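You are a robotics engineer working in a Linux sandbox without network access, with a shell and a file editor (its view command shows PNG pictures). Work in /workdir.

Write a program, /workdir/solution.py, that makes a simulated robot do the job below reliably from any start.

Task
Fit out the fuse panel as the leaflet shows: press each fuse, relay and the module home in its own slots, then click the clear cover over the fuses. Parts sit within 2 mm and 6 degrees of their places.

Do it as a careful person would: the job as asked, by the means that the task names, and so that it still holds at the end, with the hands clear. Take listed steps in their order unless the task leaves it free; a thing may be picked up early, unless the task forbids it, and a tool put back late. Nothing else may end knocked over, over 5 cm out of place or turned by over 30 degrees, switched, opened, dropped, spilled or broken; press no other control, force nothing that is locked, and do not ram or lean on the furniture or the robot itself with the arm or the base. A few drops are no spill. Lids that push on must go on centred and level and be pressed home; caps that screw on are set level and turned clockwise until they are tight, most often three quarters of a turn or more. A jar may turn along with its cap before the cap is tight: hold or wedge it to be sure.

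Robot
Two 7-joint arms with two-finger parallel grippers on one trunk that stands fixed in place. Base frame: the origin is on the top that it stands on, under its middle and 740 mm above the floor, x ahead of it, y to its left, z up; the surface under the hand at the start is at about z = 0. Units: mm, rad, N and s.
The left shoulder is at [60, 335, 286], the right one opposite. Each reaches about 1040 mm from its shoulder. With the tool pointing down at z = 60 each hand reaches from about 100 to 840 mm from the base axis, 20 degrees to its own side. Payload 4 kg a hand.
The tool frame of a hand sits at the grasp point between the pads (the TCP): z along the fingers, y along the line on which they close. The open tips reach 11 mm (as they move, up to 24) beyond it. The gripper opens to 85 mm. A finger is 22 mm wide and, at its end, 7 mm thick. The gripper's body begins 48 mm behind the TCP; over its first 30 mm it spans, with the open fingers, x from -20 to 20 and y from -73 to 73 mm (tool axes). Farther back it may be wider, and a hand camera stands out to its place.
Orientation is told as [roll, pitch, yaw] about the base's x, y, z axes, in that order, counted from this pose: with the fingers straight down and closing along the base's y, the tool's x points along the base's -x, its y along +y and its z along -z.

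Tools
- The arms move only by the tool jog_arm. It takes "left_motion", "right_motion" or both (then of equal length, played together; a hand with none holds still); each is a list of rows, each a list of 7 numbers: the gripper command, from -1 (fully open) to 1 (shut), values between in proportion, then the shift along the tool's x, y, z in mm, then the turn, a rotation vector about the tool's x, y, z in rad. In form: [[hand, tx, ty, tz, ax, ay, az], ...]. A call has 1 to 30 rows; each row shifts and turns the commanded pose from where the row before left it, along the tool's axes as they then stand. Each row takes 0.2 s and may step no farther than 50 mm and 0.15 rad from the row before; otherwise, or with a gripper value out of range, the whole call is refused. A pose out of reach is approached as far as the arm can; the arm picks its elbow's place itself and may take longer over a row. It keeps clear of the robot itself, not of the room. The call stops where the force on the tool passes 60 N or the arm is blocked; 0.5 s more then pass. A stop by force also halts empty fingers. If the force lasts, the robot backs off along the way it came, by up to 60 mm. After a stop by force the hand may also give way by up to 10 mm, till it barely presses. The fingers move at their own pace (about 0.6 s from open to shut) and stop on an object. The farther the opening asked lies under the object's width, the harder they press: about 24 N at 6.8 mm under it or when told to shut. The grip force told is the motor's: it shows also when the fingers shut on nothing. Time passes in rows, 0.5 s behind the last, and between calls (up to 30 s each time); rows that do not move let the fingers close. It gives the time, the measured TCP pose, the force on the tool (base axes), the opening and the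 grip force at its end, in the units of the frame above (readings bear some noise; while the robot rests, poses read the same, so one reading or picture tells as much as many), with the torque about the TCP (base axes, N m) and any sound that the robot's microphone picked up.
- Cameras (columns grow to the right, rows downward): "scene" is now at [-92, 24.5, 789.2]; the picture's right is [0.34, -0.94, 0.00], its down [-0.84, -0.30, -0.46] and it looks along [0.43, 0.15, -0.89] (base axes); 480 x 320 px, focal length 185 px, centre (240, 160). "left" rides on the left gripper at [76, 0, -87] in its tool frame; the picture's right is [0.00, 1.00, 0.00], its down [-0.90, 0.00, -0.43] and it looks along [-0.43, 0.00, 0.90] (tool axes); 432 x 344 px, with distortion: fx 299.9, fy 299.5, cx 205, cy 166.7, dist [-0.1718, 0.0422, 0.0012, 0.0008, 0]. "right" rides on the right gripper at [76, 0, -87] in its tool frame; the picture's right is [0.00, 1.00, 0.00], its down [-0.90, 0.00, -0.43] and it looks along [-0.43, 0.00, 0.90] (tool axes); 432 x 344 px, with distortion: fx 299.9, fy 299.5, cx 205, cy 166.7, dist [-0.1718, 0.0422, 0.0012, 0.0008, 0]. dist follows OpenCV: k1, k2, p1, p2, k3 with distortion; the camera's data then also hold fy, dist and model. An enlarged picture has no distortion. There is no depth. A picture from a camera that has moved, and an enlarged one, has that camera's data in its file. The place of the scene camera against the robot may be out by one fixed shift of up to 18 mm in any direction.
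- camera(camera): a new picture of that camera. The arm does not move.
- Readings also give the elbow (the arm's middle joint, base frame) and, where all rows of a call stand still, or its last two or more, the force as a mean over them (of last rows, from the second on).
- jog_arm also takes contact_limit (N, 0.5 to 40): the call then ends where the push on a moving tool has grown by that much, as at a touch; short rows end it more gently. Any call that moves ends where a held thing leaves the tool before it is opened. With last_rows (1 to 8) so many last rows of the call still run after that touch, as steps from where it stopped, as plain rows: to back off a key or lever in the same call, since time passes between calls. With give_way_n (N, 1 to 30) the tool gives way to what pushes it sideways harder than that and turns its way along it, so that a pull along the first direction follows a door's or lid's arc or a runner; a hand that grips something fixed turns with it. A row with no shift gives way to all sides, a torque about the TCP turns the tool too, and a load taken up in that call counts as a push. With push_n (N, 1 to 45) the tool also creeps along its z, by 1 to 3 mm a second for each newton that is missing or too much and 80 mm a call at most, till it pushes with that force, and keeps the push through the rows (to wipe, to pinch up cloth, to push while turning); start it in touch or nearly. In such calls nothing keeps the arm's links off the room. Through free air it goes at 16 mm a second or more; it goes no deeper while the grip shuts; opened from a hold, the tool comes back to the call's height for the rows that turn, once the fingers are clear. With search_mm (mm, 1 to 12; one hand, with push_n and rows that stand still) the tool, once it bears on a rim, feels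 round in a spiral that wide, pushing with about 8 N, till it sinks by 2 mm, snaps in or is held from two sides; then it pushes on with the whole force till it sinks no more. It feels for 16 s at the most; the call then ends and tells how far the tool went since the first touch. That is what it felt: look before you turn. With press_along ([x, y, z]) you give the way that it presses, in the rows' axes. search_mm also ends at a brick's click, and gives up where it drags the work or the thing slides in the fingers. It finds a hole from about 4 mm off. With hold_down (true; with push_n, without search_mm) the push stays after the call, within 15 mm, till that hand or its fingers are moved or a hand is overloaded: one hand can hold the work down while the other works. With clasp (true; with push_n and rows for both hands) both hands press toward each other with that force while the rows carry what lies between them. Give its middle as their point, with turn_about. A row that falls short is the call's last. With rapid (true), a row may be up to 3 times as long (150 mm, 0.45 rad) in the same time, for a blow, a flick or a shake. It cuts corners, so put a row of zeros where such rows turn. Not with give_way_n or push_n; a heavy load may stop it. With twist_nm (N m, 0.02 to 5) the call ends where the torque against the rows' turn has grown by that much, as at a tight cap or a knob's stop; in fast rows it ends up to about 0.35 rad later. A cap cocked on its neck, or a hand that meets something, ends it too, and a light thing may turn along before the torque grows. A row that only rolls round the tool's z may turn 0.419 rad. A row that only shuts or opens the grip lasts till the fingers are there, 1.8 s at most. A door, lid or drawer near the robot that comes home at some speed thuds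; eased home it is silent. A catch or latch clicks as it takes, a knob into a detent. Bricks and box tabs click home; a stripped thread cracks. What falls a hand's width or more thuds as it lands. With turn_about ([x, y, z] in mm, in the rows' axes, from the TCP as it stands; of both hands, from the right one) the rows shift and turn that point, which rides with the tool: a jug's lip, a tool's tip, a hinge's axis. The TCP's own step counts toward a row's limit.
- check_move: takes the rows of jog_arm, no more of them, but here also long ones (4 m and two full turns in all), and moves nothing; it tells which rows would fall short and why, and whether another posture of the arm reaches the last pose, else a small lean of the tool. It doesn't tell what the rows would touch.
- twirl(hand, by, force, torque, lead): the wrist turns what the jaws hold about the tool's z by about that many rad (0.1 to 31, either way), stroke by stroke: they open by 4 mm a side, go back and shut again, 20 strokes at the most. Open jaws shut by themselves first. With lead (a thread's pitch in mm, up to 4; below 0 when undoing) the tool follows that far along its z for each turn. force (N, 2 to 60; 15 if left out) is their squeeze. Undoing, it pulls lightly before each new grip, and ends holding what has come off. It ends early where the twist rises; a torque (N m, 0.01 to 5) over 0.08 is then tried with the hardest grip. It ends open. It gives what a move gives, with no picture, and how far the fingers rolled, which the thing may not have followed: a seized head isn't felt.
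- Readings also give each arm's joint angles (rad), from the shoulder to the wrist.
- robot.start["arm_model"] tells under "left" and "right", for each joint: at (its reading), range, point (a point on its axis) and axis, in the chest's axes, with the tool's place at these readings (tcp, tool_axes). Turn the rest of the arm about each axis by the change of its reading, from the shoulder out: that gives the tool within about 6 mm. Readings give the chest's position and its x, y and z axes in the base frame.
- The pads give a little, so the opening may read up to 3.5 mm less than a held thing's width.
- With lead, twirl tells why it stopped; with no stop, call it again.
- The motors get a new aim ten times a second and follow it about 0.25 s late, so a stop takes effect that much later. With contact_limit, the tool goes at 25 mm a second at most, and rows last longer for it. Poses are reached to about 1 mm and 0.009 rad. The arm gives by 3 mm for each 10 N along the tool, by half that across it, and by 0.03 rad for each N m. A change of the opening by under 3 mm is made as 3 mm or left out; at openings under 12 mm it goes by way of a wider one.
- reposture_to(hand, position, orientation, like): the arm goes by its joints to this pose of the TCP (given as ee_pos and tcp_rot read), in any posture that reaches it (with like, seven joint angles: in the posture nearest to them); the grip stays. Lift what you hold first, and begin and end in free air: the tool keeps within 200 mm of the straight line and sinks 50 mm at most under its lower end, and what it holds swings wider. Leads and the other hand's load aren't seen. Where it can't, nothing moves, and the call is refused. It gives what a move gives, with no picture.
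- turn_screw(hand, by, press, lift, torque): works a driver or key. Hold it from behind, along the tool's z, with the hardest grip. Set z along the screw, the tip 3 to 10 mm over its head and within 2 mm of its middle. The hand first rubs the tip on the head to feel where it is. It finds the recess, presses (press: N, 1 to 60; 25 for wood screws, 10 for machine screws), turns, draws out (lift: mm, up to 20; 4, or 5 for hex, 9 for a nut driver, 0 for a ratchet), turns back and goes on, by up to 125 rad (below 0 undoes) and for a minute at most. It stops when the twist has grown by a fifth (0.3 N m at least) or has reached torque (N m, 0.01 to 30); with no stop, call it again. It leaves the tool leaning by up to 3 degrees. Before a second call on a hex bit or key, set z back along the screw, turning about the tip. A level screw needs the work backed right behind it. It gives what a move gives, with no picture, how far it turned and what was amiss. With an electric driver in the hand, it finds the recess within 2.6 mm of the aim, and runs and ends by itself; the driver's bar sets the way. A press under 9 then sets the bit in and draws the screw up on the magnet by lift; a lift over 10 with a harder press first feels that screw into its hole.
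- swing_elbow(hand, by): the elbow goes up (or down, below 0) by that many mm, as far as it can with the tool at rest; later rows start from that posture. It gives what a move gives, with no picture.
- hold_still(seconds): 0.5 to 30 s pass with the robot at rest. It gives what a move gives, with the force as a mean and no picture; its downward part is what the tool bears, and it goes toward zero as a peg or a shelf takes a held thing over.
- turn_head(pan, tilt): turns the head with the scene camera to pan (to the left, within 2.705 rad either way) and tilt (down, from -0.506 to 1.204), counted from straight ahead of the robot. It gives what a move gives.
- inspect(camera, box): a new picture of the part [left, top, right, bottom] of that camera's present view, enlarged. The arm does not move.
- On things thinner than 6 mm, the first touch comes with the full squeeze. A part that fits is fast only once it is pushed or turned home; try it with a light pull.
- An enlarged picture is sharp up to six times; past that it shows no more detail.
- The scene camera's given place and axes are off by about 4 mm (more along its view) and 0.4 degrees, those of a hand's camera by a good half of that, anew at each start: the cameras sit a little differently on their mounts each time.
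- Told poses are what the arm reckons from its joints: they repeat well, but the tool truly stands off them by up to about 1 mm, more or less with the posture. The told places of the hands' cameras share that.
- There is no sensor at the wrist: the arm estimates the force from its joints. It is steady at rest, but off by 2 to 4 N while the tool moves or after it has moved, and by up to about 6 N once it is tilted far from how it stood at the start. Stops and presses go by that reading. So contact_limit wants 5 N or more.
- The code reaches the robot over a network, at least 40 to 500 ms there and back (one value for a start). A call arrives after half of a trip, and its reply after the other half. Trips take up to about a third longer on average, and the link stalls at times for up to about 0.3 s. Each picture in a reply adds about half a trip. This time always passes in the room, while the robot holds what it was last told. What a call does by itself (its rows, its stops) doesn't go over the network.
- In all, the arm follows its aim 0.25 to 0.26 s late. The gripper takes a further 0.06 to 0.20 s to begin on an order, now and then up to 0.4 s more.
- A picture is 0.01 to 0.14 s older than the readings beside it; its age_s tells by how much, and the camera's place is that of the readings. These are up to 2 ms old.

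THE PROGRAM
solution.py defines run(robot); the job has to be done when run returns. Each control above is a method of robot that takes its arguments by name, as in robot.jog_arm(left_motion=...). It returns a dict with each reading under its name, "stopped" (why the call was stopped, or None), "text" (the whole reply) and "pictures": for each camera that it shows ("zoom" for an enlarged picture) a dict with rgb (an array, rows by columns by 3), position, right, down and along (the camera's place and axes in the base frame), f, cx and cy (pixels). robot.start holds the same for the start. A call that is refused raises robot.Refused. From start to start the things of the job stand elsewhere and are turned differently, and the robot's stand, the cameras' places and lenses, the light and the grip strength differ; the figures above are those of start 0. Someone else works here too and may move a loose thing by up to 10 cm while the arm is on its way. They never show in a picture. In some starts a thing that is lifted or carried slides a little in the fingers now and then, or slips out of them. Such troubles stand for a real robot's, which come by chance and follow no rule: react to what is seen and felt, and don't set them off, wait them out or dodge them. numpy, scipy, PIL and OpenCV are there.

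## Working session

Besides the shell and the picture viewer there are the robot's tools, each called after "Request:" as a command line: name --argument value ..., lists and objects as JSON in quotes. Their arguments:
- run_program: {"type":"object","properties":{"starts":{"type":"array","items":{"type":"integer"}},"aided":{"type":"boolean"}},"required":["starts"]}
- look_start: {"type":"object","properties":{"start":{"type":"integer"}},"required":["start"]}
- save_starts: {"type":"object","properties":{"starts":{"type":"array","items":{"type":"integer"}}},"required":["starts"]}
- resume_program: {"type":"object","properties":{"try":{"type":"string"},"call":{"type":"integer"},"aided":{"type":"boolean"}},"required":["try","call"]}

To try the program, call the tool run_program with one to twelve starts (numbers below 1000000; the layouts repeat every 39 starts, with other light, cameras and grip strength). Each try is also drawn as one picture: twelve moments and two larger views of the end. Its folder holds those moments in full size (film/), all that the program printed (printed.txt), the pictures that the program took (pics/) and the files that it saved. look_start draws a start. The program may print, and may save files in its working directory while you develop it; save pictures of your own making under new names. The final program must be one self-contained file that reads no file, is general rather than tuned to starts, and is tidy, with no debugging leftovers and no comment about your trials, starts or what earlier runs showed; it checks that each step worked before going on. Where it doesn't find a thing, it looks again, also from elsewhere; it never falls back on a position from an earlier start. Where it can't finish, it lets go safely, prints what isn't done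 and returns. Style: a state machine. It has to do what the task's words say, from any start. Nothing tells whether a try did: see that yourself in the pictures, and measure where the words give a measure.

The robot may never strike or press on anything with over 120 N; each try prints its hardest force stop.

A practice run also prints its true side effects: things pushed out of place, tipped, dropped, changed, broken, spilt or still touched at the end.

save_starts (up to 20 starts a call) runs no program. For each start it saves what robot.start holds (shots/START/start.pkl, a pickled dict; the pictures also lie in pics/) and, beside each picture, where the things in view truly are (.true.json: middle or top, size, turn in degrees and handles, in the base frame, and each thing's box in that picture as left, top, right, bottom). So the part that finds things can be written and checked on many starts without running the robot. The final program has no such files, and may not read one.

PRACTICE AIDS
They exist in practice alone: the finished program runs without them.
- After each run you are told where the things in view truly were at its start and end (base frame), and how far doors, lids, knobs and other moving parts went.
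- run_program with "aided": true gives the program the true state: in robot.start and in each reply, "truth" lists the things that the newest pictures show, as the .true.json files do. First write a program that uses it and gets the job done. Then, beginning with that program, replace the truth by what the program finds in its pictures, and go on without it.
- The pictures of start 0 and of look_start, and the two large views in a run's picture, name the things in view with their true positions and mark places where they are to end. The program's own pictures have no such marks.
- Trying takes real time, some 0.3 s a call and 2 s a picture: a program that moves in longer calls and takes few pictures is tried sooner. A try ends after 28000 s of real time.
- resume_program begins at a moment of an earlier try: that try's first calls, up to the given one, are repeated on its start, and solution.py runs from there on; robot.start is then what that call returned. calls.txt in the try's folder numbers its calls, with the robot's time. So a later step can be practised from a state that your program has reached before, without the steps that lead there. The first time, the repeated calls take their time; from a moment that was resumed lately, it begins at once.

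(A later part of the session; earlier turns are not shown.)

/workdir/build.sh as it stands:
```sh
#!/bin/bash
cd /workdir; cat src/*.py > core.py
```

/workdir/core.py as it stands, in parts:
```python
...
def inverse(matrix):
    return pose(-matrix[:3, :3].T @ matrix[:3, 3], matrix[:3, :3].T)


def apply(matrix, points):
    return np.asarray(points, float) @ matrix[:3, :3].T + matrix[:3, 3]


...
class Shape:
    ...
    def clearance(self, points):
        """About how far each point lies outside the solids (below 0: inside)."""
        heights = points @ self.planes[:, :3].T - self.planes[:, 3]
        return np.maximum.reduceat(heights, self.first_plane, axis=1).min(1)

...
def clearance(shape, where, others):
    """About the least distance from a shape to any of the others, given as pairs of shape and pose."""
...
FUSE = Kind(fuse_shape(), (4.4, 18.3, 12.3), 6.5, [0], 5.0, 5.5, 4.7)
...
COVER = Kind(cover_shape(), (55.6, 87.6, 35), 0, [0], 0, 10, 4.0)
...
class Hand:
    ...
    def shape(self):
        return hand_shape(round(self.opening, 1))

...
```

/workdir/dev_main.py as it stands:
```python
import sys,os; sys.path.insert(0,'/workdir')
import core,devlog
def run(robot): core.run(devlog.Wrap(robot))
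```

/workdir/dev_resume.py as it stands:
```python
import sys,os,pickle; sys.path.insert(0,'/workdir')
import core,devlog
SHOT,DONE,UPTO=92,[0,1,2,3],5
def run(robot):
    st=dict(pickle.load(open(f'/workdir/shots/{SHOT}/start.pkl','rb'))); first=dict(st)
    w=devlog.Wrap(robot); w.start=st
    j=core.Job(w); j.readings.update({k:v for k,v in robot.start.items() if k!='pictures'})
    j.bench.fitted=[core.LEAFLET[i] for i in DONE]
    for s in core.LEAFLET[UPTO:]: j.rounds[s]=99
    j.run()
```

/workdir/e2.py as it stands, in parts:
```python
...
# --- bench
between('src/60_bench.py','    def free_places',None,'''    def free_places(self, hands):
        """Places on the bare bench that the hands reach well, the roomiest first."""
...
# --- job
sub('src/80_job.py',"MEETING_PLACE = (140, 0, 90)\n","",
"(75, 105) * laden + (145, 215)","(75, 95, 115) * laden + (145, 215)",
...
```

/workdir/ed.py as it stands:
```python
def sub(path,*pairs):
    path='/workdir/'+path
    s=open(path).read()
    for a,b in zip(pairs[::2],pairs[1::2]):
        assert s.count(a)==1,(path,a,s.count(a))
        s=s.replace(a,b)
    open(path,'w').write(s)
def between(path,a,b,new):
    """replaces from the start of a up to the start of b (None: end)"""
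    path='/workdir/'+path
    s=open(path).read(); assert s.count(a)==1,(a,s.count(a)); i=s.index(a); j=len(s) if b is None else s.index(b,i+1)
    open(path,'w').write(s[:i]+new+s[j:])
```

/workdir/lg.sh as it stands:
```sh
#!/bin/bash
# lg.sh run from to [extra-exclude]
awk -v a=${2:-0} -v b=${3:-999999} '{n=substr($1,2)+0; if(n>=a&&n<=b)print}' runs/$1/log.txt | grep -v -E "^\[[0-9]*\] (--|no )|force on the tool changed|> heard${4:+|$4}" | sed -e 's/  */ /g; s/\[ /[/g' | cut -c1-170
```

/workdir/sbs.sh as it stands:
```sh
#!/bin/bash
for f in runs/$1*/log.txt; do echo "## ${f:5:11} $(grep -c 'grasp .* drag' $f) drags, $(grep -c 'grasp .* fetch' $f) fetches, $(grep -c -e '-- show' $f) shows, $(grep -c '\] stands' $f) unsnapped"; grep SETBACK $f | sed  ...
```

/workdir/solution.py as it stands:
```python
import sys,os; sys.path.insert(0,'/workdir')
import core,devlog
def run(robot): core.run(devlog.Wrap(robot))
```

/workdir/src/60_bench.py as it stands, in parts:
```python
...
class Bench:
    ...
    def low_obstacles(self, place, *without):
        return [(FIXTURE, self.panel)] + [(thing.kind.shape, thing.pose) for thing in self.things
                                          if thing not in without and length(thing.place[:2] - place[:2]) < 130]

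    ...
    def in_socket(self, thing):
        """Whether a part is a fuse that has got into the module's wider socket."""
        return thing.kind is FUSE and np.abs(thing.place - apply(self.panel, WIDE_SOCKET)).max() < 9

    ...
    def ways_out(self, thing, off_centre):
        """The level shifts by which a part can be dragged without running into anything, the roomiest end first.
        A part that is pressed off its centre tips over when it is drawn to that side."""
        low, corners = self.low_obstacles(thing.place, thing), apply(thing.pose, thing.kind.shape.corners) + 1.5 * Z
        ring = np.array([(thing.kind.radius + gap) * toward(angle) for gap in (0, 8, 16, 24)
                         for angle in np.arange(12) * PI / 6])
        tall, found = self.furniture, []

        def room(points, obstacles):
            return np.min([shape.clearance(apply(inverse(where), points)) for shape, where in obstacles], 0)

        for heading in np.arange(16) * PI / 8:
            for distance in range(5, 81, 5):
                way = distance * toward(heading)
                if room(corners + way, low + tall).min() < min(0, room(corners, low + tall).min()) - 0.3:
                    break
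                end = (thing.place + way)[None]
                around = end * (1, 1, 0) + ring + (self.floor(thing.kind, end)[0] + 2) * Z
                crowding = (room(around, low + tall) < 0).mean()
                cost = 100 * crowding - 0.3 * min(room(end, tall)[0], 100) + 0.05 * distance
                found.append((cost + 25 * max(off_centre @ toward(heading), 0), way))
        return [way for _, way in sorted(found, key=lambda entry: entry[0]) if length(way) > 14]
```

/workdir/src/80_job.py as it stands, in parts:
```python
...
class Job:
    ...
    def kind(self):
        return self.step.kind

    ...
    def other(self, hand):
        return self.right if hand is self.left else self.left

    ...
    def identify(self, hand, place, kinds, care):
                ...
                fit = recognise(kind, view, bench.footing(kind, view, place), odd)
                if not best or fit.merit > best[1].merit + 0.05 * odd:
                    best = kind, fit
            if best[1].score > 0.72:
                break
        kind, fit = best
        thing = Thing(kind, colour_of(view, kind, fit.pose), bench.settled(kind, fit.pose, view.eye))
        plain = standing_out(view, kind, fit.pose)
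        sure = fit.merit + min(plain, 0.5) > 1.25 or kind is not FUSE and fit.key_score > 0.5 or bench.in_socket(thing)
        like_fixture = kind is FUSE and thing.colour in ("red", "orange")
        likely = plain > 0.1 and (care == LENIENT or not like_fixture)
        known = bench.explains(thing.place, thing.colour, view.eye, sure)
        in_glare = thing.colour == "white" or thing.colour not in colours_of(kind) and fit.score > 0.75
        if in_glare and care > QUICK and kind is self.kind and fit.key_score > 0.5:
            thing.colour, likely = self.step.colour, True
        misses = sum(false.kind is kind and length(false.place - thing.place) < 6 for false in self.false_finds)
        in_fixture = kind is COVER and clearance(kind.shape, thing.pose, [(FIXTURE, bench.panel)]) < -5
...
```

```bash
cd /workdir && python - <<'E'
from ed import *
sub('src/80_job.py',
"sure = fit.merit + min(plain, 0.5) > 1.25 or kind is not FUSE and fit.key_score > 0.5 or bench.in_socket(thing)",
"keyed = kind is not FUSE and fit.key_score > 0.5 and (plain > 0.02 or kind is not COVER)\n        sure = fit.merit + min(plain, 0.5) > 1.25 or keyed or bench.in_socket(thing)")
sub('src/60_bench.py',
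"""        low, corners = self.low_obstacles(thing.place, thing), apply(thing.pose, thing.kind.shape.corners) + 1.5 * Z
""",
"""        shape, low = thing.kind.shape, self.low_obstacles(thing.place, thing)
        outline = apply(thing.pose, np.vstack([shape.corners, shape.samples[::5, :3]])) + 1.5 * Z
""",
"if room(corners + way, low + tall).min() < min(0, room(corners, low + tall).min()) - 0.3:",
"if room(outline + way, low + tall).min() < min(0, room(outline, low + tall).min()) - 0.3:",
"return np.min([shape.clearance(apply(inverse(where), points)) for shape, where in obstacles], 0)",
"return np.min([other.clearance(apply(inverse(where), points)) for other, where in obstacles], 0)")
E
./build.sh; sed -i 's/^SHOT,DONE,UPTO=.*/SHOT,DONE,UPTO=26,list(range(11)),12/' dev_resume.py; cp dev_resume.py solution.py; ./lg.sh 037_start26 960 1010 'xx' | cut -c1-150 | tail -30
```

```text
[960] panel #230 s=0.65 k=0.38 [0.03 -0.19 -0.4 0.04 0.06 0.04]
[962] own c=0.74/0.81 #231 s=0.76 k=0.00 [0. 0. 0. 0. 0. 0.]
[963] panel #232 s=0.74 k=0.66 [0.16 0.16 0.4 -0.05 -0.05 -0.01]
[965] off [0.08 -0.72 13.14 -0.2 0.16 0.18] 25.56 [0.57 0.69 -0.67 1.97 0.6 0.7 1.3 ]
[966] push 17 [0.23 -0.63 0.43] [0.3 -3.8 16.5] ['snap']
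[972] touch 0.01 ['snap']
[973] push 25 [-0.24 0.27 -0.49] [0. -0.7 23. ] ['snap']
[975] pressed -0.29 ['snap']
[975] ===== fuse cover
[979] grasp left plug 0 8.0 20.0 0.31
[982] above #233 s=0.89 k=0.84 [-0.04 -0.68 -0.01 -1.04 -0.44 0.26]
[987] width 8.0 [2.1 -1.3 0. ] 22.2 [0.32 -0.52 -0.47] [0.34 0.47 0.24 2.39 -0.35 0.31 -0.95]
[995] taker pads #234 s=0.74 k=0.00 [0.24 -0.08 0.17 -0. -0. -0. ]
[995] held left grey [28.57 0.19 109. ] #235 s=0.55 k=0.44 [0.08 0.21 -0.26 0.41 -0.17 0.02]
[995] own ref c=0.63 #236 s=0.68 k=0.56 [0.01 0.27 1.43 -0.46 0.01 -0.13]
[1001] own c=0.11/0.63 #237 s=0.15 k=0.43 [0. 0. 0. 0. 0. 0.]
[1004] > stopped in row 15 (left hand): the held thing left the tool; the commanded pose is now the measured one
[1004] SETBACK fuse cover show the left hand did not get where it was sent (stopped in row 15 (left hand): the held thing left the tool; the commanded
[1006] ===== fuse cover
```

Request:
resume_program --try "runs/037_start26" --call 1006 --aided true

```text
start 26: the program ran to its end; ended at 1656 s after 281 calls; force stops 0; side effects: none; picture: runs/039_start26/film.png
truly, at the start (base frame, mm): black relay middle [378.0, 39.0, 14.0], turned 67.0 degrees; blue relay middle [120.0, 55.0, 14.0], turned 63.0 degrees; black relay middle [120.0, -175.0, 14.0], turned 94.0 degrees; flasher relay middle [331.0, -191.0, 15.0], turned -50.0 degrees; ignition module middle [358.0, 118.0, 12.0], turned 157.0 degrees; fuse cover middle [337.0, 286.0, 18.0], turned -113.0 degrees; fuse panel leaflet middle [542.0, 27.0, 133.0], turned -87.0 degrees; ignition holder middle [327.0, -102.0, 7.0], turned -90.0 degrees; input shaft middle [392.0, -375.0, 59.0], turned -90.0 degrees; relay holder middle [214.0, -112.0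, 7.0], turned -90.0 degrees; red banded input gear middle [262.0, -302.0, 10.0], turned -90.0 degrees; fuse holder middle [218.0, 283.0, 7.0], turned -90.0 degrees; output shaft middle [392.0, -429.0, 59.0], turned -90.0 degrees; yellow banded input gear middle [307.0, -367.0, 10.0], turned -90.0 degrees; shaft block middle [392.0, -402.0, 12.0], turned -90.0 degrees; blue banded input gear middle [217.0, -372.0, 10.0], turned -90.0 degrees
truly, at the end (base frame, mm): orange fuse middle [210.0, 133.0, 32.0], turned 90.0 degrees; green fuse middle [210.0, 106.0, 32.0], turned 90.0 degrees; blue fuse middle [184.0, 133.0, 32.0], turned 90.0 degrees; black relay middle [257.0, 160.0, 30.0], turned -90.0 degrees; blue relay middle [257.0, 114.0, 30.0], turned -90.0 degrees; black relay middle [257.0, 68.0, 30.0], turned -90.0 degrees; flasher relay middle [257.0, 18.0, 34.0], turned -91.0 degrees; ignition module middle [199.0, 32.0, 39.0], turned -90.0 degrees; fuse cover middle [195.0, 133.0, 40.0], turned 90.0 degrees; output shaft middle [392.0, -429.0, 59.0], turned -90.0 degrees; large knurled nut middle [382.0, -517.0, 8.0], turned 180.0 degrees; input shaft middle [392.0, -375.0, 59.0], turned -90.0 degrees; ball bearing middle [297.0, -447.0, 5.0], turned -90.0 degrees; ball bearing middle [222.0, -447.0, 5.0], turned -90.0 degrees; gearbox leaflet middle [580.0, -592.0, 133.0], turned -90.0 degrees; shaft block middle [392.0, -402.0, 12.0], turned -90.0 degrees
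The fuse panel is fitted out.
```

```bash
cd /workdir && grep -v '^\[[0-9]*\] no \|^\[[0-9]*\] --' runs/039_start26/log.txt | cut -c1-170 | tail -50
```

```text
[7] left [-1.25 -1.    0.46 -0.01  0.02 -0.15]
[14] right [-0.61  3.15 -1.69  0.    0.03 -0.14]
[17] scene panel #0 s=0.62 k=0.43 [227.31  87.92  -0.47   0.04   0.12  -0.29]
[19] sheet #1 s=0.70 k=0.00 [448.73  22.92   4.53  -0.07   0.59   2.55]
[22] panel #2 s=0.53 k=0.36 [225.43  88.09   0.43  -0.    -0.03   0.04]
[73] ===== fuse cover
[184] FOUND cover grey [ 70.     0.03 100.  ] p=0.13 [333. -19.  18.] #53 s=0.80 k=0.59 [339.18 -13.88  35.5  160.57  51.69 -34.88]
[187] unreached 320 [321.1   54.13  88.67  62.31 142.41 -50.29]
[188] grasp left fetch 26.5 55.6 67.6 0.37
[191] above #54 s=0.72 k=0.61 [ 0.79  0.18 -1.3   0.31 -0.46 -0.13]
[196] width 56.0 [ 3.7 -1.8 -1.8] 23.1 [-0.35 -0.03 -0.62] [-0.29  1.24 -1.15  2.36 -0.87 -0.5  -1.68]
[205] ===== fuse cover
[216] FOUND cover grey [ 45.     0.16 129.  ] p=0.16 [348.  19.  18.] #56 s=0.74 k=0.78 [ 347.13   18.57   37.72 -179.3    10.96   -7.78]
[217] grasp left fetch 24.5 55.6 67.6 0.38
[220] above #57 s=0.58 k=0.09 [ 2.77 -0.13 -0.22  0.97 -4.44  0.97]
[225] width 56.0 [-1.4 -1.9  0.7] 22.8 [ 0.18 -0.78 -0.28] [ 0.89  1.2  -0.55  1.18  0.78  1.7   0.14]
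[228] unreached 320 [359.39 119.69 105.56  72.55 -82.26  58.07]
[234] ===== fuse cover
[238] FOUND cover grey [ 47.14   0.11 124.  ] p=0.22 [349.  65.  18.] #58 s=0.74 k=0.66 [349.46  64.51   1.08   0.02  -0.1  163.4 ]
[241] grasp right plug 0 8.0 20.0 0.32
[244] above #59 s=0.86 k=0.80 [ 0.47  2.29 -1.12 -0.49 -0.55 -0.19]
[249] width 8.0 [ 0.6 -1.4 -0.4] 22.6 [ 0.28  0.43 -0.32] [ 0.95  0.73  0.03  1.71 -0.04  0.7  -2.76]
[257] taker pads #60 s=0.78 k=0.00 [ 1.31 -0.98 -2.1  -0.    0.   -0.  ]
[257] held right grey [ 25.    0.1 123. ] #61 s=0.52 k=0.49 [-0.    0.36 -0.07  0.61 -0.08  0.03]
[257] own ref c=0.63 #62 s=0.72 k=0.70 [ 0.02 -0.13 -0.59  0.05  0.03  0.03]
[263] own c=0.67/0.63 #63 s=0.75 k=0.66 [0. 0. 0. 0. 0. 0.]
[264] panel #64 s=0.83 k=0.43 [-2.59 -1.19 -0.35  0.    0.02 -0.05]
[266] own c=0.62/0.63 #65 s=0.71 k=0.71 [0. 0. 0. 0. 0. 0.]
[267] panel #66 s=0.85 k=0.00 [-0.17 -0.29 -0.09 -0.01  0.01  0.02]
[269] off [ 0.24 -0.18 21.68  0.03 -0.01 -0.14] 9.73 [ 0.76  0.87 -0.92  1.65  0.78  1.04 -0.37]
[270]    > heard: snap
[270] push 17 [0.44 0.86 0.44] [ 1.9 -0.2 15.4] ['snap']
[276]    > stopped in row 7 (right hand): the force on the tool changed by as much as was asked; the commanded pose now lies on the row's line, as far along as the tool g
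[276] touch -0.07 ['snap']
[277] push 25 [-0.42 -0.56 -0.47] [ 0.2 -0.7 22.3] ['snap']
[279] pressed -0.27 ['snap']
[281] END [] 1656.0 [('fuse cover', 62.0)]
```

View /workdir/runs/039_start26/film.png

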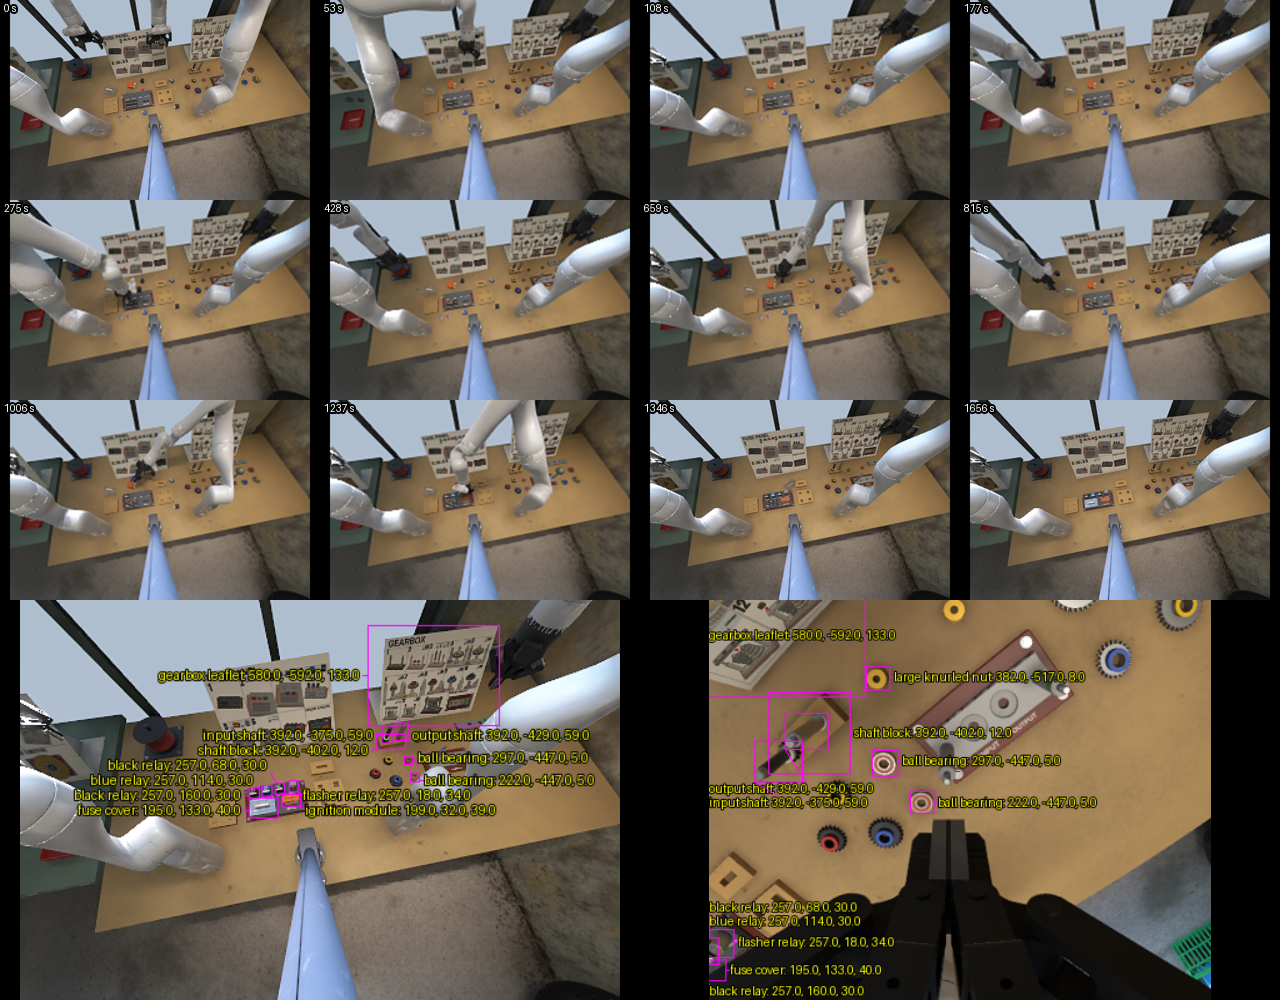

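```bash
cd /workdir && cp dev_main.py solution.py
```

```text
(no output)
```

Request:
run_program --starts '[24,63,65,60,62,64,66,67]' --aided true

```text
start 24: the program ran to its end; ended at 1895 s after 1544 calls; force stops 0; side effects: none; picture: runs/040_start24/film.png
truly, at the start (base frame, mm): red fuse middle [380.0, 568.0, 2.0], turned 159.0 degrees; yellow fuse middle [451.0, 373.0, 2.0], turned -26.0 degrees; blue fuse middle [316.0, 628.0, 2.0], turned 120.0 degrees; purple fuse middle [402.0, 439.0, 2.0], turned -9.0 degrees; black relay middle [414.0, 54.0, 14.0], turned 123.0 degrees; blue relay middle [373.0, 474.0, 14.0], turned -96.0 degrees; black relay middle [299.0, 45.0, 14.0], turned 144.0 degrees; flasher relay middle [190.0, 348.0, 15.0], turned 85.0 degrees; ignition module middle [382.0, 345.0, 12.0], turned -92.0 degrees; fuse cover middle [449.0, 275.0, 18.0], turned 86.0 degrees; ignition holder middle [377.0, 148.0, 7.0], turned -90.0 degrees; red banded input gear middle [312.0, -52.0, 10.0], turned -90.0 degrees; input shaft middle [442.0, -125.0, 59.0], turned -90.0 degrees; relay holder middle [264.0, 138.0, 7.0], turned -90.0 degrees; yellow banded input gear middle [357.0, -117.0, 10.0], turned -90.0 degrees; output shaft middle [442.0, -179.0, 59.0], turned -90.0 degrees
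truly, at the end (base frame, mm): red fuse middle [260.0, 410.0, 32.0], turned 90.0 degrees; orange fuse middle [260.0, 383.0, 32.0], turned 90.0 degrees; yellow fuse middle [234.0, 410.0, 32.0], turned 90.0 degrees; blue fuse middle [234.0, 383.0, 32.0], turned 90.0 degrees; purple fuse middle [234.0, 356.0, 32.0], turned 90.0 degrees; black relay middle [307.0, 318.0, 30.0], turned -90.0 degrees; blue relay middle [307.0, 364.0, 30.0], turned -90.0 degrees; black relay middle [307.0, 410.0, 30.0], turned -90.0 degrees; flasher relay middle [307.0, 268.0, 34.0], turned -90.0 degrees; ignition module middle [249.0, 282.0, 39.0], turned -90.0 degrees; fuse cover middle [245.0, 383.0, 40.0], turned -90.0 degrees; fuse holder middle [268.0, 533.0, 7.0], turned -90.0 degrees; yellow banded output gear middle [272.0, -612.0, 10.0], turned -90.0 degrees; blue banded output gear middle [267.0, -507.0, 10.0], turned -90.0 degrees; white banded output gear middle [372.0, -517.0, 10.0], turned -90.0 degrees; bearing plate middle [462.0, -536.0, 6.0], turned -90.0 degrees
The fuse panel is fitted out.

start 63: the program ran to its end; ended at 1156 s after 859 calls; force stops 0; side effects: none; picture: runs/040_start63/film.png
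truly, at the start (base frame, mm): red fuse middle [380.0, 568.0, 2.0], turned 159.0 degrees; green fuse middle [254.0, 706.0, 2.0], turned -39.0 degrees; yellow fuse middle [451.0, 373.0, 2.0], turned -26.0 degrees; blue fuse middle [316.0, 628.0, 2.0], turned 120.0 degrees; purple fuse middle [402.0, 439.0, 2.0], turned -9.0 degrees; black relay middle [414.0, 54.0, 14.0], turned 123.0 degrees; blue relay middle [373.0, 474.0, 14.0], turned -96.0 degrees; black relay middle [299.0, 45.0, 14.0], turned 144.0 degrees; flasher relay middle [190.0, 348.0, 15.0], turned 85.0 degrees; ignition module middle [382.0, 345.0, 12.0], turned -92.0 degrees; fuse cover middle [449.0, 275.0, 18.0], turned 86.0 degrees; fuse holder middle [268.0, 533.0, 7.0], turned -90.0 degrees; ignition holder middle [377.0, 148.0, 7.0], turned -90.0 degrees; relay holder middle [264.0, 138.0, 7.0], turned -90.0 degrees; input shaft middle [442.0, -125.0, 59.0], turned -90.0 degrees; red banded input gear middle [312.0, -52.0, 10.0], turned -90.0 degrees
truly, at the end (base frame, mm): red fuse middle [260.0, 410.0, 32.0], turned 90.0 degrees; orange fuse middle [260.0, 383.0, 32.0], turned 90.0 degrees; green fuse middle [260.0, 356.0, 32.0], turned 90.0 degrees; yellow fuse middle [234.0, 410.0, 32.0], turned 90.0 degrees; blue fuse middle [234.0, 383.0, 32.0], turned 90.0 degrees; purple fuse middle [234.0, 356.0, 32.0], turned 90.0 degrees; black relay middle [307.0, 318.0, 30.0], turned -90.0 degrees; blue relay middle [307.0, 364.0, 30.0], turned -90.0 degrees; black relay middle [307.0, 410.0, 30.0], turned -90.0 degrees; flasher relay middle [307.0, 268.0, 34.0], turned -90.0 degrees; ignition module middle [249.0, 282.0, 39.0], turned -90.0 degrees; fuse cover middle [245.0, 383.0,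 40.0], turned -90.0 degrees; fuse holder middle [268.0, 533.0, 7.0], turned -90.0 degrees; yellow banded output gear middle [272.0, -612.0, 10.0], turned -90.0 degrees; blue banded output gear middle [267.0, -507.0, 10.0], turned -90.0 degrees; white banded output gear middle [372.0, -517.0, 10.0], turned -90.0 degrees
The fuse panel is fitted out.

start 65: the program ran to its end; ended at 3102 s after 2139 calls; force stops 0; side effects: none; picture: runs/040_start65/film.png
truly, at the start (base frame, mm): red fuse middle [302.0, 41.0, 2.0], turned 123.0 degrees; orange fuse middle [52.0, 154.0, 2.0], turned -45.0 degrees; green fuse middle [295.0, 158.0, 5.0], turned 178.0 degrees; black relay middle [378.0, 39.0, 14.0], turned 67.0 degrees; blue relay middle [120.0, 55.0, 14.0], turned 63.0 degrees; black relay middle [120.0, -175.0, 14.0], turned 94.0 degrees; flasher relay middle [331.0, -191.0, 15.0], turned -50.0 degrees; ignition module middle [358.0, 118.0, 12.0], turned 157.0 degrees; fuse cover middle [337.0, 286.0, 18.0], turned -113.0 degrees; fuse panel leaflet middle [542.0, 27.0, 133.0], turned -87.0 degrees; ignition holder middle [327.0, -102.0, 7.0], turned -90.0 degrees; input shaft middle [392.0, -375.0, 59.0], turned -90.0 degrees; output shaft middle [392.0, -429.0, 59.0], turned -90.0 degrees; relay holder middle [214.0, -112.0, 7.0], turned -90.0 degrees; red banded input gear middle [262.0, -302.0, 10.0], turned -90.0 degrees; fuse holder middle [218.0, 283.0, 7.0], turned -90.0 degrees
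truly, at the end (base frame, mm): red fuse middle [323.0, 65.0, 2.0], turned -163.0 degrees; orange fuse middle [210.0, 133.0, 32.0], turned 90.0 degrees; green fuse middle [210.0, 106.0, 32.0], turned -90.0 degrees; black relay middle [257.0, 68.0, 30.0], turned -90.0 degrees; blue relay middle [257.0, 114.0, 30.0], turned -89.0 degrees; black relay middle [257.0, 160.0, 30.0], turned -90.0 degrees; flasher relay middle [257.0, 18.0, 34.0], turned -90.0 degrees; ignition module middle [199.0, 32.0, 39.0], turned -90.0 degrees; fuse cover middle [337.0, 286.0, 18.0], turned -113.0 degrees; output shaft middle [392.0, -429.0, 59.0], turned -90.0 degrees; large knurled nut middle [382.0, -517.0, 8.0], turned 180.0 degrees; input shaft middle [392.0, -375.0, 59.0], turned -90.0 degrees; ball bearing middle [297.0, -447.0, 5.0], turned -90.0 degrees; ball bearing middle [222.0, -447.0, 5.0], turned -90.0 degrees; gearbox leaflet middle [580.0, -592.0, 133.0], turned -90.0 degrees; shaft block middle [392.0, -402.0, 12.0], turned -90.0 degrees
Not done: red fuse (LAMP 10), fuse cover

start 60: the program ran to its end; ended at 1184 s after 881 calls; force stops 0; side effects: none; picture: runs/040_start60/film.png
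truly, at the start (base frame, mm): orange fuse middle [308.0, -222.0, 2.0], turned 169.0 degrees; green fuse middle [244.0, 105.0, 2.0], turned 53.0 degrees; yellow fuse middle [358.0, -251.0, 2.0], turned -19.0 degrees; black relay middle [389.0, -157.0, 14.0], turned -30.0 degrees; blue relay middle [415.0, -250.0, 14.0], turned -72.0 degrees; flasher relay middle [415.0, -335.0, 15.0], turned -179.0 degrees; fuse cover middle [356.0, 75.0, 18.0], turned 129.0 degrees; input shaft middle [392.0, -675.0, 59.0], turned -90.0 degrees; ignition holder middle [327.0, -402.0, 7.0], turned -90.0 degrees; output shaft middle [392.0, -729.0, 59.0], turned -90.0 degrees; red banded input gear middle [262.0, -602.0, 10.0], turned -90.0 degrees; yellow banded input gear middle [307.0, -667.0, 10.0], turned -90.0 degrees; fuse panel leaflet middle [565.0, -242.0, 133.0], turned -89.0 degrees; relay holder middle [214.0, -412.0, 7.0], turned -90.0 degrees; fuse holder middle [218.0, -17.0, 7.0], turned -90.0 degrees; shaft block middle [392.0, -702.0, 12.0], turned -90.0 degrees
truly, at the end (base frame, mm): red fuse middle [210.0, -140.0, 32.0], turned 90.0 degrees; orange fuse middle [210.0, -167.0, 32.0], turned 90.0 degrees; green fuse middle [210.0, -194.0, 32.0], turned 90.0 degrees; yellow fuse middle [184.0, -140.0, 32.0], turned 90.0 degrees; blue fuse middle [184.0, -167.0, 32.0], turned 90.0 degrees; purple fuse middle [184.0, -194.0, 32.0], turned 90.0 degrees; black relay middle [257.0, -140.0, 30.0], turned -91.0 degrees; blue relay middle [257.0, -186.0, 30.0], turned -90.0 degrees; black relay middle [257.0, -232.0, 30.0], turned -90.0 degrees; flasher relay middle [257.0, -282.0, 34.0], turned -90.0 degrees; ignition module middle [199.0, -268.0, 39.0], turned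 -90.0 degrees; fuse cover middle [195.0, -167.0, 40.0], turned 90.0 degrees; input shaft middle [392.0, -675.0, 59.0], turned -90.0 degrees; red banded input gear middle [262.0, -602.0, 10.0], turned -90.0 degrees; yellow banded input gear middle [307.0, -667.0, 10.0], turned -90.0 degrees; red scrap tray middle [215.0, 505.0, 13.0], turned -90.0 degrees
The fuse panel is fitted out.

start 62: the program ran to its end; ended at 1254 s after 818 calls; force stops 0; side effects: none; picture: runs/040_start62/film.png
truly, at the start (base frame, mm): orange fuse middle [375.0, 405.0, 2.0], turned -147.0 degrees; yellow fuse middle [376.0, 21.0, 2.0], turned 144.0 degrees; black relay middle [341.0, -158.0, 14.0], turned -171.0 degrees; blue relay middle [86.0, 25.0, 14.0], turned -82.0 degrees; black relay middle [405.0, 89.0, 14.0], turned 92.0 degrees; flasher relay middle [396.0, 174.0, 15.0], turned 10.0 degrees; ignition module middle [465.0, 209.0, 12.0], turned -110.0 degrees; fuse cover middle [402.0, 309.0, 18.0], turned -82.0 degrees; ignition holder middle [377.0, -52.0, 7.0], turned -90.0 degrees; relay holder middle [264.0, -62.0, 7.0], turned -90.0 degrees; fuse holder middle [268.0, 333.0, 7.0], turned -90.0 degrees; fuse panel leaflet middle [626.0, 130.0, 133.0], turned -91.0 degrees; red banded input gear middle [312.0, -252.0, 10.0], turned -90.0 degrees; input shaft middle [442.0, -325.0, 59.0], turned -90.0 degrees; yellow banded input gear middle [357.0, -317.0, 10.0], turned -90.0 degrees
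truly, at the end (base frame, mm): red fuse middle [260.0, 210.0, 32.0], turned 90.0 degrees; orange fuse middle [260.0, 183.0, 32.0], turned 90.0 degrees; blue fuse middle [234.0, 183.0, 32.0], turned 90.0 degrees; black relay middle [307.0, 118.0, 30.0], turned -91.0 degrees; blue relay middle [307.0, 164.0, 30.0], turned -90.0 degrees; black relay middle [307.0, 210.0, 30.0], turned -90.0 degrees; flasher relay middle [307.0, 68.0, 34.0], turned -91.0 degrees; ignition module middle [249.0, 82.0, 39.0], turned -90.0 degrees; fuse cover middle [245.0, 183.0, 40.0], turned 90.0 degrees; output shaft middle [442.0, -379.0, 59.0], turned -90.0 degrees; blue banded output gear middle [267.0, -707.0, 10.0], turned -90.0 degrees; large knurled nut middle [432.0, -467.0, 8.0], turned 180.0 degrees; white banded output gear middle [372.0, -717.0, 10.0], turned -90.0 degrees; ball bearing middle [347.0, -397.0, 5.0], turned -90.0 degrees; ball bearing middle [272.0, -397.0, 5.0], turned -90.0 degrees; input shaft middle [442.0, -325.0, 59.0], turned -90.0 degrees
The fuse panel is fitted out.

start 64: the program ran to its end; ended at 1338 s after 841 calls; force stops 0; side effects: none; picture: runs/040_start64/film.png
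truly, at the start (base frame, mm): red fuse middle [409.0, 216.0, 2.0], turned 85.0 degrees; blue fuse middle [365.0, 397.0, 2.0], turned 149.0 degrees; purple fuse middle [422.0, 165.0, 2.0], turned -123.0 degrees; black relay middle [131.0, -92.0, 14.0], turned 166.0 degrees; blue relay middle [457.0, -99.0, 14.0], turned -39.0 degrees; black relay middle [90.0, 117.0, 14.0], turned 49.0 degrees; flasher relay middle [368.0, -169.0, 15.0], turned -178.0 degrees; ignition module middle [299.0, -166.0, 12.0], turned 113.0 degrees; fuse cover middle [414.0, 67.0, 18.0], turned -125.0 degrees; fuse panel leaflet middle [607.0, 74.0, 133.0], turned -93.0 degrees; ignition holder middle [377.0, -52.0, 7.0], turned -90.0 degrees; relay holder middle [264.0, -62.0, 7.0], turned -90.0 degrees; fuse holder middle [268.0, 333.0, 7.0], turned -90.0 degrees; input shaft middle [442.0, -325.0, 59.0], turned -90.0 degrees; red banded input gear middle [312.0, -252.0, 10.0], turned -90.0 degrees; yellow banded input gear middle [357.0, -317.0, 10.0], turned -90.0 degrees
truly, at the end (base frame, mm): red fuse middle [260.0, 210.0, 32.0], turned 90.0 degrees; orange fuse middle [260.0, 183.0, 32.0], turned 90.0 degrees; blue fuse middle [234.0, 183.0, 32.0], turned -90.0 degrees; purple fuse middle [234.0, 156.0, 32.0], turned 90.0 degrees; black relay middle [307.0, 118.0, 30.0], turned -90.0 degrees; blue relay middle [307.0, 164.0, 30.0], turned -91.0 degrees; black relay middle [308.0, 210.0, 30.0], turned -90.0 degrees; flasher relay middle [307.0, 68.0, 34.0], turned -90.0 degrees; ignition module middle [249.0, 82.0, 39.0], turned -90.0 degrees; fuse cover middle [245.0, 183.0, 40.0], turned -90.0 degrees; output shaft middle [442.0, -379.0, 59.0], turned -90.0 degrees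; blue banded output gear middle [267.0, -707.0, 10.0], turned -90.0 degrees; large knurled nut middle [432.0, -467.0, 8.0], turned -180.0 degrees; white banded output gear middle [372.0, -717.0, 10.0], turned -90.0 degrees; ball bearing middle [347.0, -397.0, 5.0], turned -90.0 degrees; ball bearing middle [272.0, -397.0, 5.0], turned -90.0 degrees
The fuse panel is fitted out.

start 66: the program ran to its end; ended at 1035 s after 723 calls; force stops 0; side effects: none; picture: runs/040_start66/film.png
truly, at the start (base frame, mm): orange fuse middle [359.0, 411.0, 2.0], turned -21.0 degrees; blue fuse middle [406.0, 461.0, 2.0], turned -102.0 degrees; purple fuse middle [505.0, 228.0, 2.0], turned -55.0 degrees; black relay middle [248.0, -75.0, 14.0], turned -109.0 degrees; blue relay middle [390.0, 217.0, 14.0], turned 74.0 degrees; black relay middle [455.0, 23.0, 14.0], turned 31.0 degrees; flasher relay middle [75.0, 143.0, 15.0], turned 55.0 degrees; ignition module middle [448.0, 155.0, 12.0], turned 81.0 degrees; fuse cover middle [415.0, 309.0, 18.0], turned 124.0 degrees; fuse panel leaflet middle [624.0, 218.0, 133.0], turned -91.0 degrees; ignition holder middle [377.0, 48.0, 7.0], turned -90.0 degrees; relay holder middle [264.0, 38.0, 7.0], turned -90.0 degrees; fuse holder middle [268.0, 433.0, 7.0], turned -90.0 degrees; input shaft middle [442.0, -225.0, 59.0], turned -90.0 degrees; red banded input gear middle [312.0, -152.0, 10.0], turned -90.0 degrees; yellow banded input gear middle [357.0, -217.0, 10.0], turned -90.0 degrees
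truly, at the end (base frame, mm): orange fuse middle [260.0, 283.0, 32.0], turned 90.0 degrees; blue fuse middle [234.0, 283.0, 32.0], turned 90.0 degrees; black relay middle [307.0, 310.0, 30.0], turned -90.0 degrees; blue relay middle [307.0, 264.0, 30.0], turned -91.0 degrees; black relay middle [307.0, 218.0, 30.0], turned -90.0 degrees; flasher relay middle [307.0, 168.0, 34.0], turned -90.0 degrees; ignition module middle [249.0, 182.0, 39.0], turned -90.0 degrees; fuse cover middle [245.0, 283.0, 40.0], turned 90.0 degrees; blue banded output gear middle [267.0, -607.0, 10.0], turned -90.0 degrees; white banded output gear middle [372.0, -617.0, 10.0], turned -90.0 degrees; fuse holder middle [268.0, 433.0, 7.0], turned -90.0 degrees; yellow banded output gear middle [272.0, -712.0, 10.0], turned -90.0 degrees; bearing plate middle [462.0, -636.0, 6.0], turned -90.0 degrees; large knurled nut middle [432.0, -367.0, 8.0], turned 180.0 degrees; output shaft middle [442.0, -279.0, 59.0], turned -90.0 degrees; gearbox leaflet middle [631.0, -442.0, 133.0], turned -90.0 degrees
The fuse panel is fitted out.

start 67: the program ran to its end; ended at 1455 s after 942 calls; force stops 0; side effects: none; picture: runs/040_start67/film.png
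truly, at the start (base frame, mm): red fuse middle [384.0, 248.0, 2.0], turned -24.0 degrees; orange fuse middle [349.0, 339.0, 2.0], turned -114.0 degrees; blue fuse middle [322.0, 140.0, 2.0], turned 120.0 degrees; purple fuse middle [368.0, 161.0, 2.0], turned 53.0 degrees; black relay middle [102.0, -77.0, 14.0], turned 159.0 degrees; blue relay middle [35.0, 122.0, 14.0], turned 171.0 degrees; black relay middle [293.0, 74.0, 17.0], turned 0.0 degrees; flasher relay middle [303.0, 254.0, 15.0], turned 4.0 degrees; ignition module middle [184.0, -130.0, 12.0], turned -29.0 degrees; fuse cover middle [58.0, 445.0, 18.0], turned -145.0 degrees; ignition holder middle [327.0, -2.0, 7.0], turned -90.0 degrees; fuse panel leaflet middle [555.0, 145.0, 133.0], turned -91.0 degrees; relay holder middle [214.0, -12.0, 7.0], turned -90.0 degrees; red banded input gear middle [262.0, -202.0, 10.0], turned -90.0 degrees; input shaft middle [392.0, -275.0, 59.0], turned -90.0 degrees; fuse holder middle [218.0, 383.0, 7.0], turned -90.0 degrees
truly, at the end (base frame, mm): red fuse middle [210.0, 260.0, 32.0], turned 90.0 degrees; orange fuse middle [210.0, 233.0, 32.0], turned 90.0 degrees; green fuse middle [210.0, 206.0, 32.0], turned 90.0 degrees; blue fuse middle [184.0, 233.0, 32.0], turned 90.0 degrees; purple fuse middle [184.0, 206.0, 32.0], turned 90.0 degrees; black relay middle [257.0, 168.0, 30.0], turned -90.0 degrees; blue relay middle [257.0, 214.0, 30.0], turned -91.0 degrees; black relay middle [257.0, 260.0, 30.0], turned -90.0 degrees; flasher relay middle [257.0, 118.0, 34.0], turned -90.0 degrees; ignition module middle [199.0, 132.0, 39.0], turned -90.0 degrees; fuse cover middle [195.0, 233.0, 40.0], turned -90.0 degrees; white banded output gear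 middle [322.0, -667.0, 10.0], turned -90.0 degrees; blue banded output gear middle [217.0, -657.0, 10.0], turned -90.0 degrees; bearing plate middle [412.0, -686.0, 6.0], turned -90.0 degrees; large knurled nut middle [382.0, -417.0, 8.0], turned 180.0 degrees; gearbox leaflet middle [581.0, -492.0, 133.0], turned -90.0 degrees
The fuse panel is fitted out.
```

```bash
cd /workdir; ./sbs.sh 040 | uniq -f1 -c | cut -c1-150 | head -70
```

```text
      1 ## 040_start24 2 drags, 8 fetches, 1 shows, 0 unsnapped
      2 [281] orange fuse pick the part is no longer there
      1 [1071] blue fuse pick the fingers did not shut on the part
      1 [1080] blue fuse pick the part is no longer there
      1 ## 040_start60 1 drags, 4 fetches, 1 shows, 0 unsnapped
      1 ## 040_start62 1 drags, 3 fetches, 3 shows, 1 unsnapped
      1 [422] purple fuse plug the part sits badly in the fingers
      1 ## 040_start63 0 drags, 3 fetches, 1 shows, 0 unsnapped
      1 [94] red fuse pick the part is no longer there
      1 ## 040_start64 0 drags, 7 fetches, 2 shows, 0 unsnapped
      1 [384] blue fuse hand_over the left DROP@6
      1 [768] fuse cover plug the left DROP@6
      1 ## 040_start65 8 drags, 5 fetches, 1 shows, 0 unsnapped
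      1 [117] red fuse hand_over the left DROP@13
      1 [135] red fuse hand_over the left DROP@7
      3 [159] red fuse pick the part is no longer there
      1 [750] red fuse approach there is no way to take the part
      1 [1000] red fuse pick the part is no longer there
      1 [1266] red fuse approach there is no way to take the part
      1 [1537] red fuse pick the part is no longer there
      1 [1872] black relay pick the part is no longer there
      1 ## 040_start66 0 drags, 3 fetches, 1 shows, 0 unsnapped
      1 ## 040_start67 2 drags, 5 fetches, 1 shows, 0 unsnapped
      1 [412] purple fuse hand_over too little of the part stands out of the fingers
```

```bash
cd /workdir && grep -v '^\[[0-9]*\] no \|^\[[0-9]*\] --' runs/040_start65/log.txt | grep -n '=====' | head -40; 
```

```text
18:[81] ===== red fuse (LAMP 10)
22:[98] ===== red fuse (LAMP 10)
29:[119] ===== red fuse (LAMP 10)
36:[137] ===== red fuse (LAMP 10)
40:[146] ===== red fuse (LAMP 10)
43:[153] ===== red fuse (LAMP 10)
47:[161] ===== red fuse (LAMP 10)
51:[217] ===== red fuse (LAMP 10)
54:[222] ===== red fuse (LAMP 10)
58:[228] ===== red fuse (LAMP 10)
62:[484] ===== red fuse (LAMP 10)
66:[490] ===== red fuse (LAMP 10)
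74:[750] ===== red fuse (LAMP 10)
76:[752] ===== red fuse (LAMP 10)
83:[967] ===== red fuse (LAMP 10)
86:[972] ===== red fuse (LAMP 10)
89:[977] ===== red fuse (LAMP 10)
92:[984] ===== red fuse (LAMP 10)
95:[991] ===== red fuse (LAMP 10)
98:[996] ===== red fuse (LAMP 10)
102:[1002] ===== red fuse (LAMP 10)
106:[1266] ===== red fuse (LAMP 10)
108:[1268] ===== red fuse (LAMP 10)
113:[1533] ===== red fuse (LAMP 10)
117:[1539] ===== orange fuse (DIAL 5)
143:[1589] ===== green fuse (MAIN 30)
147:[1602] ===== green fuse (MAIN 30)
153:[1617] ===== green fuse (MAIN 30)
159:[1632] ===== green fuse (MAIN 30)
186:[1684] ===== yellow fuse (FAN 20)
190:[1696] ===== yellow fuse (FAN 20)
195:[1710] ===== yellow fuse (FAN 20)
220:[1762] ===== blue fuse (IGN 15)
223:[1767] ===== blue fuse (IGN 15)
247:[1815] ===== purple fuse (TAIL 3)
273:[1865] ===== black relay (START)
279:[1874] ===== black relay (START)
306:[1922] ===== blue relay (BEAM)
333:[1968] ===== black relay (HORN)
361:[2027] ===== ignition module
```

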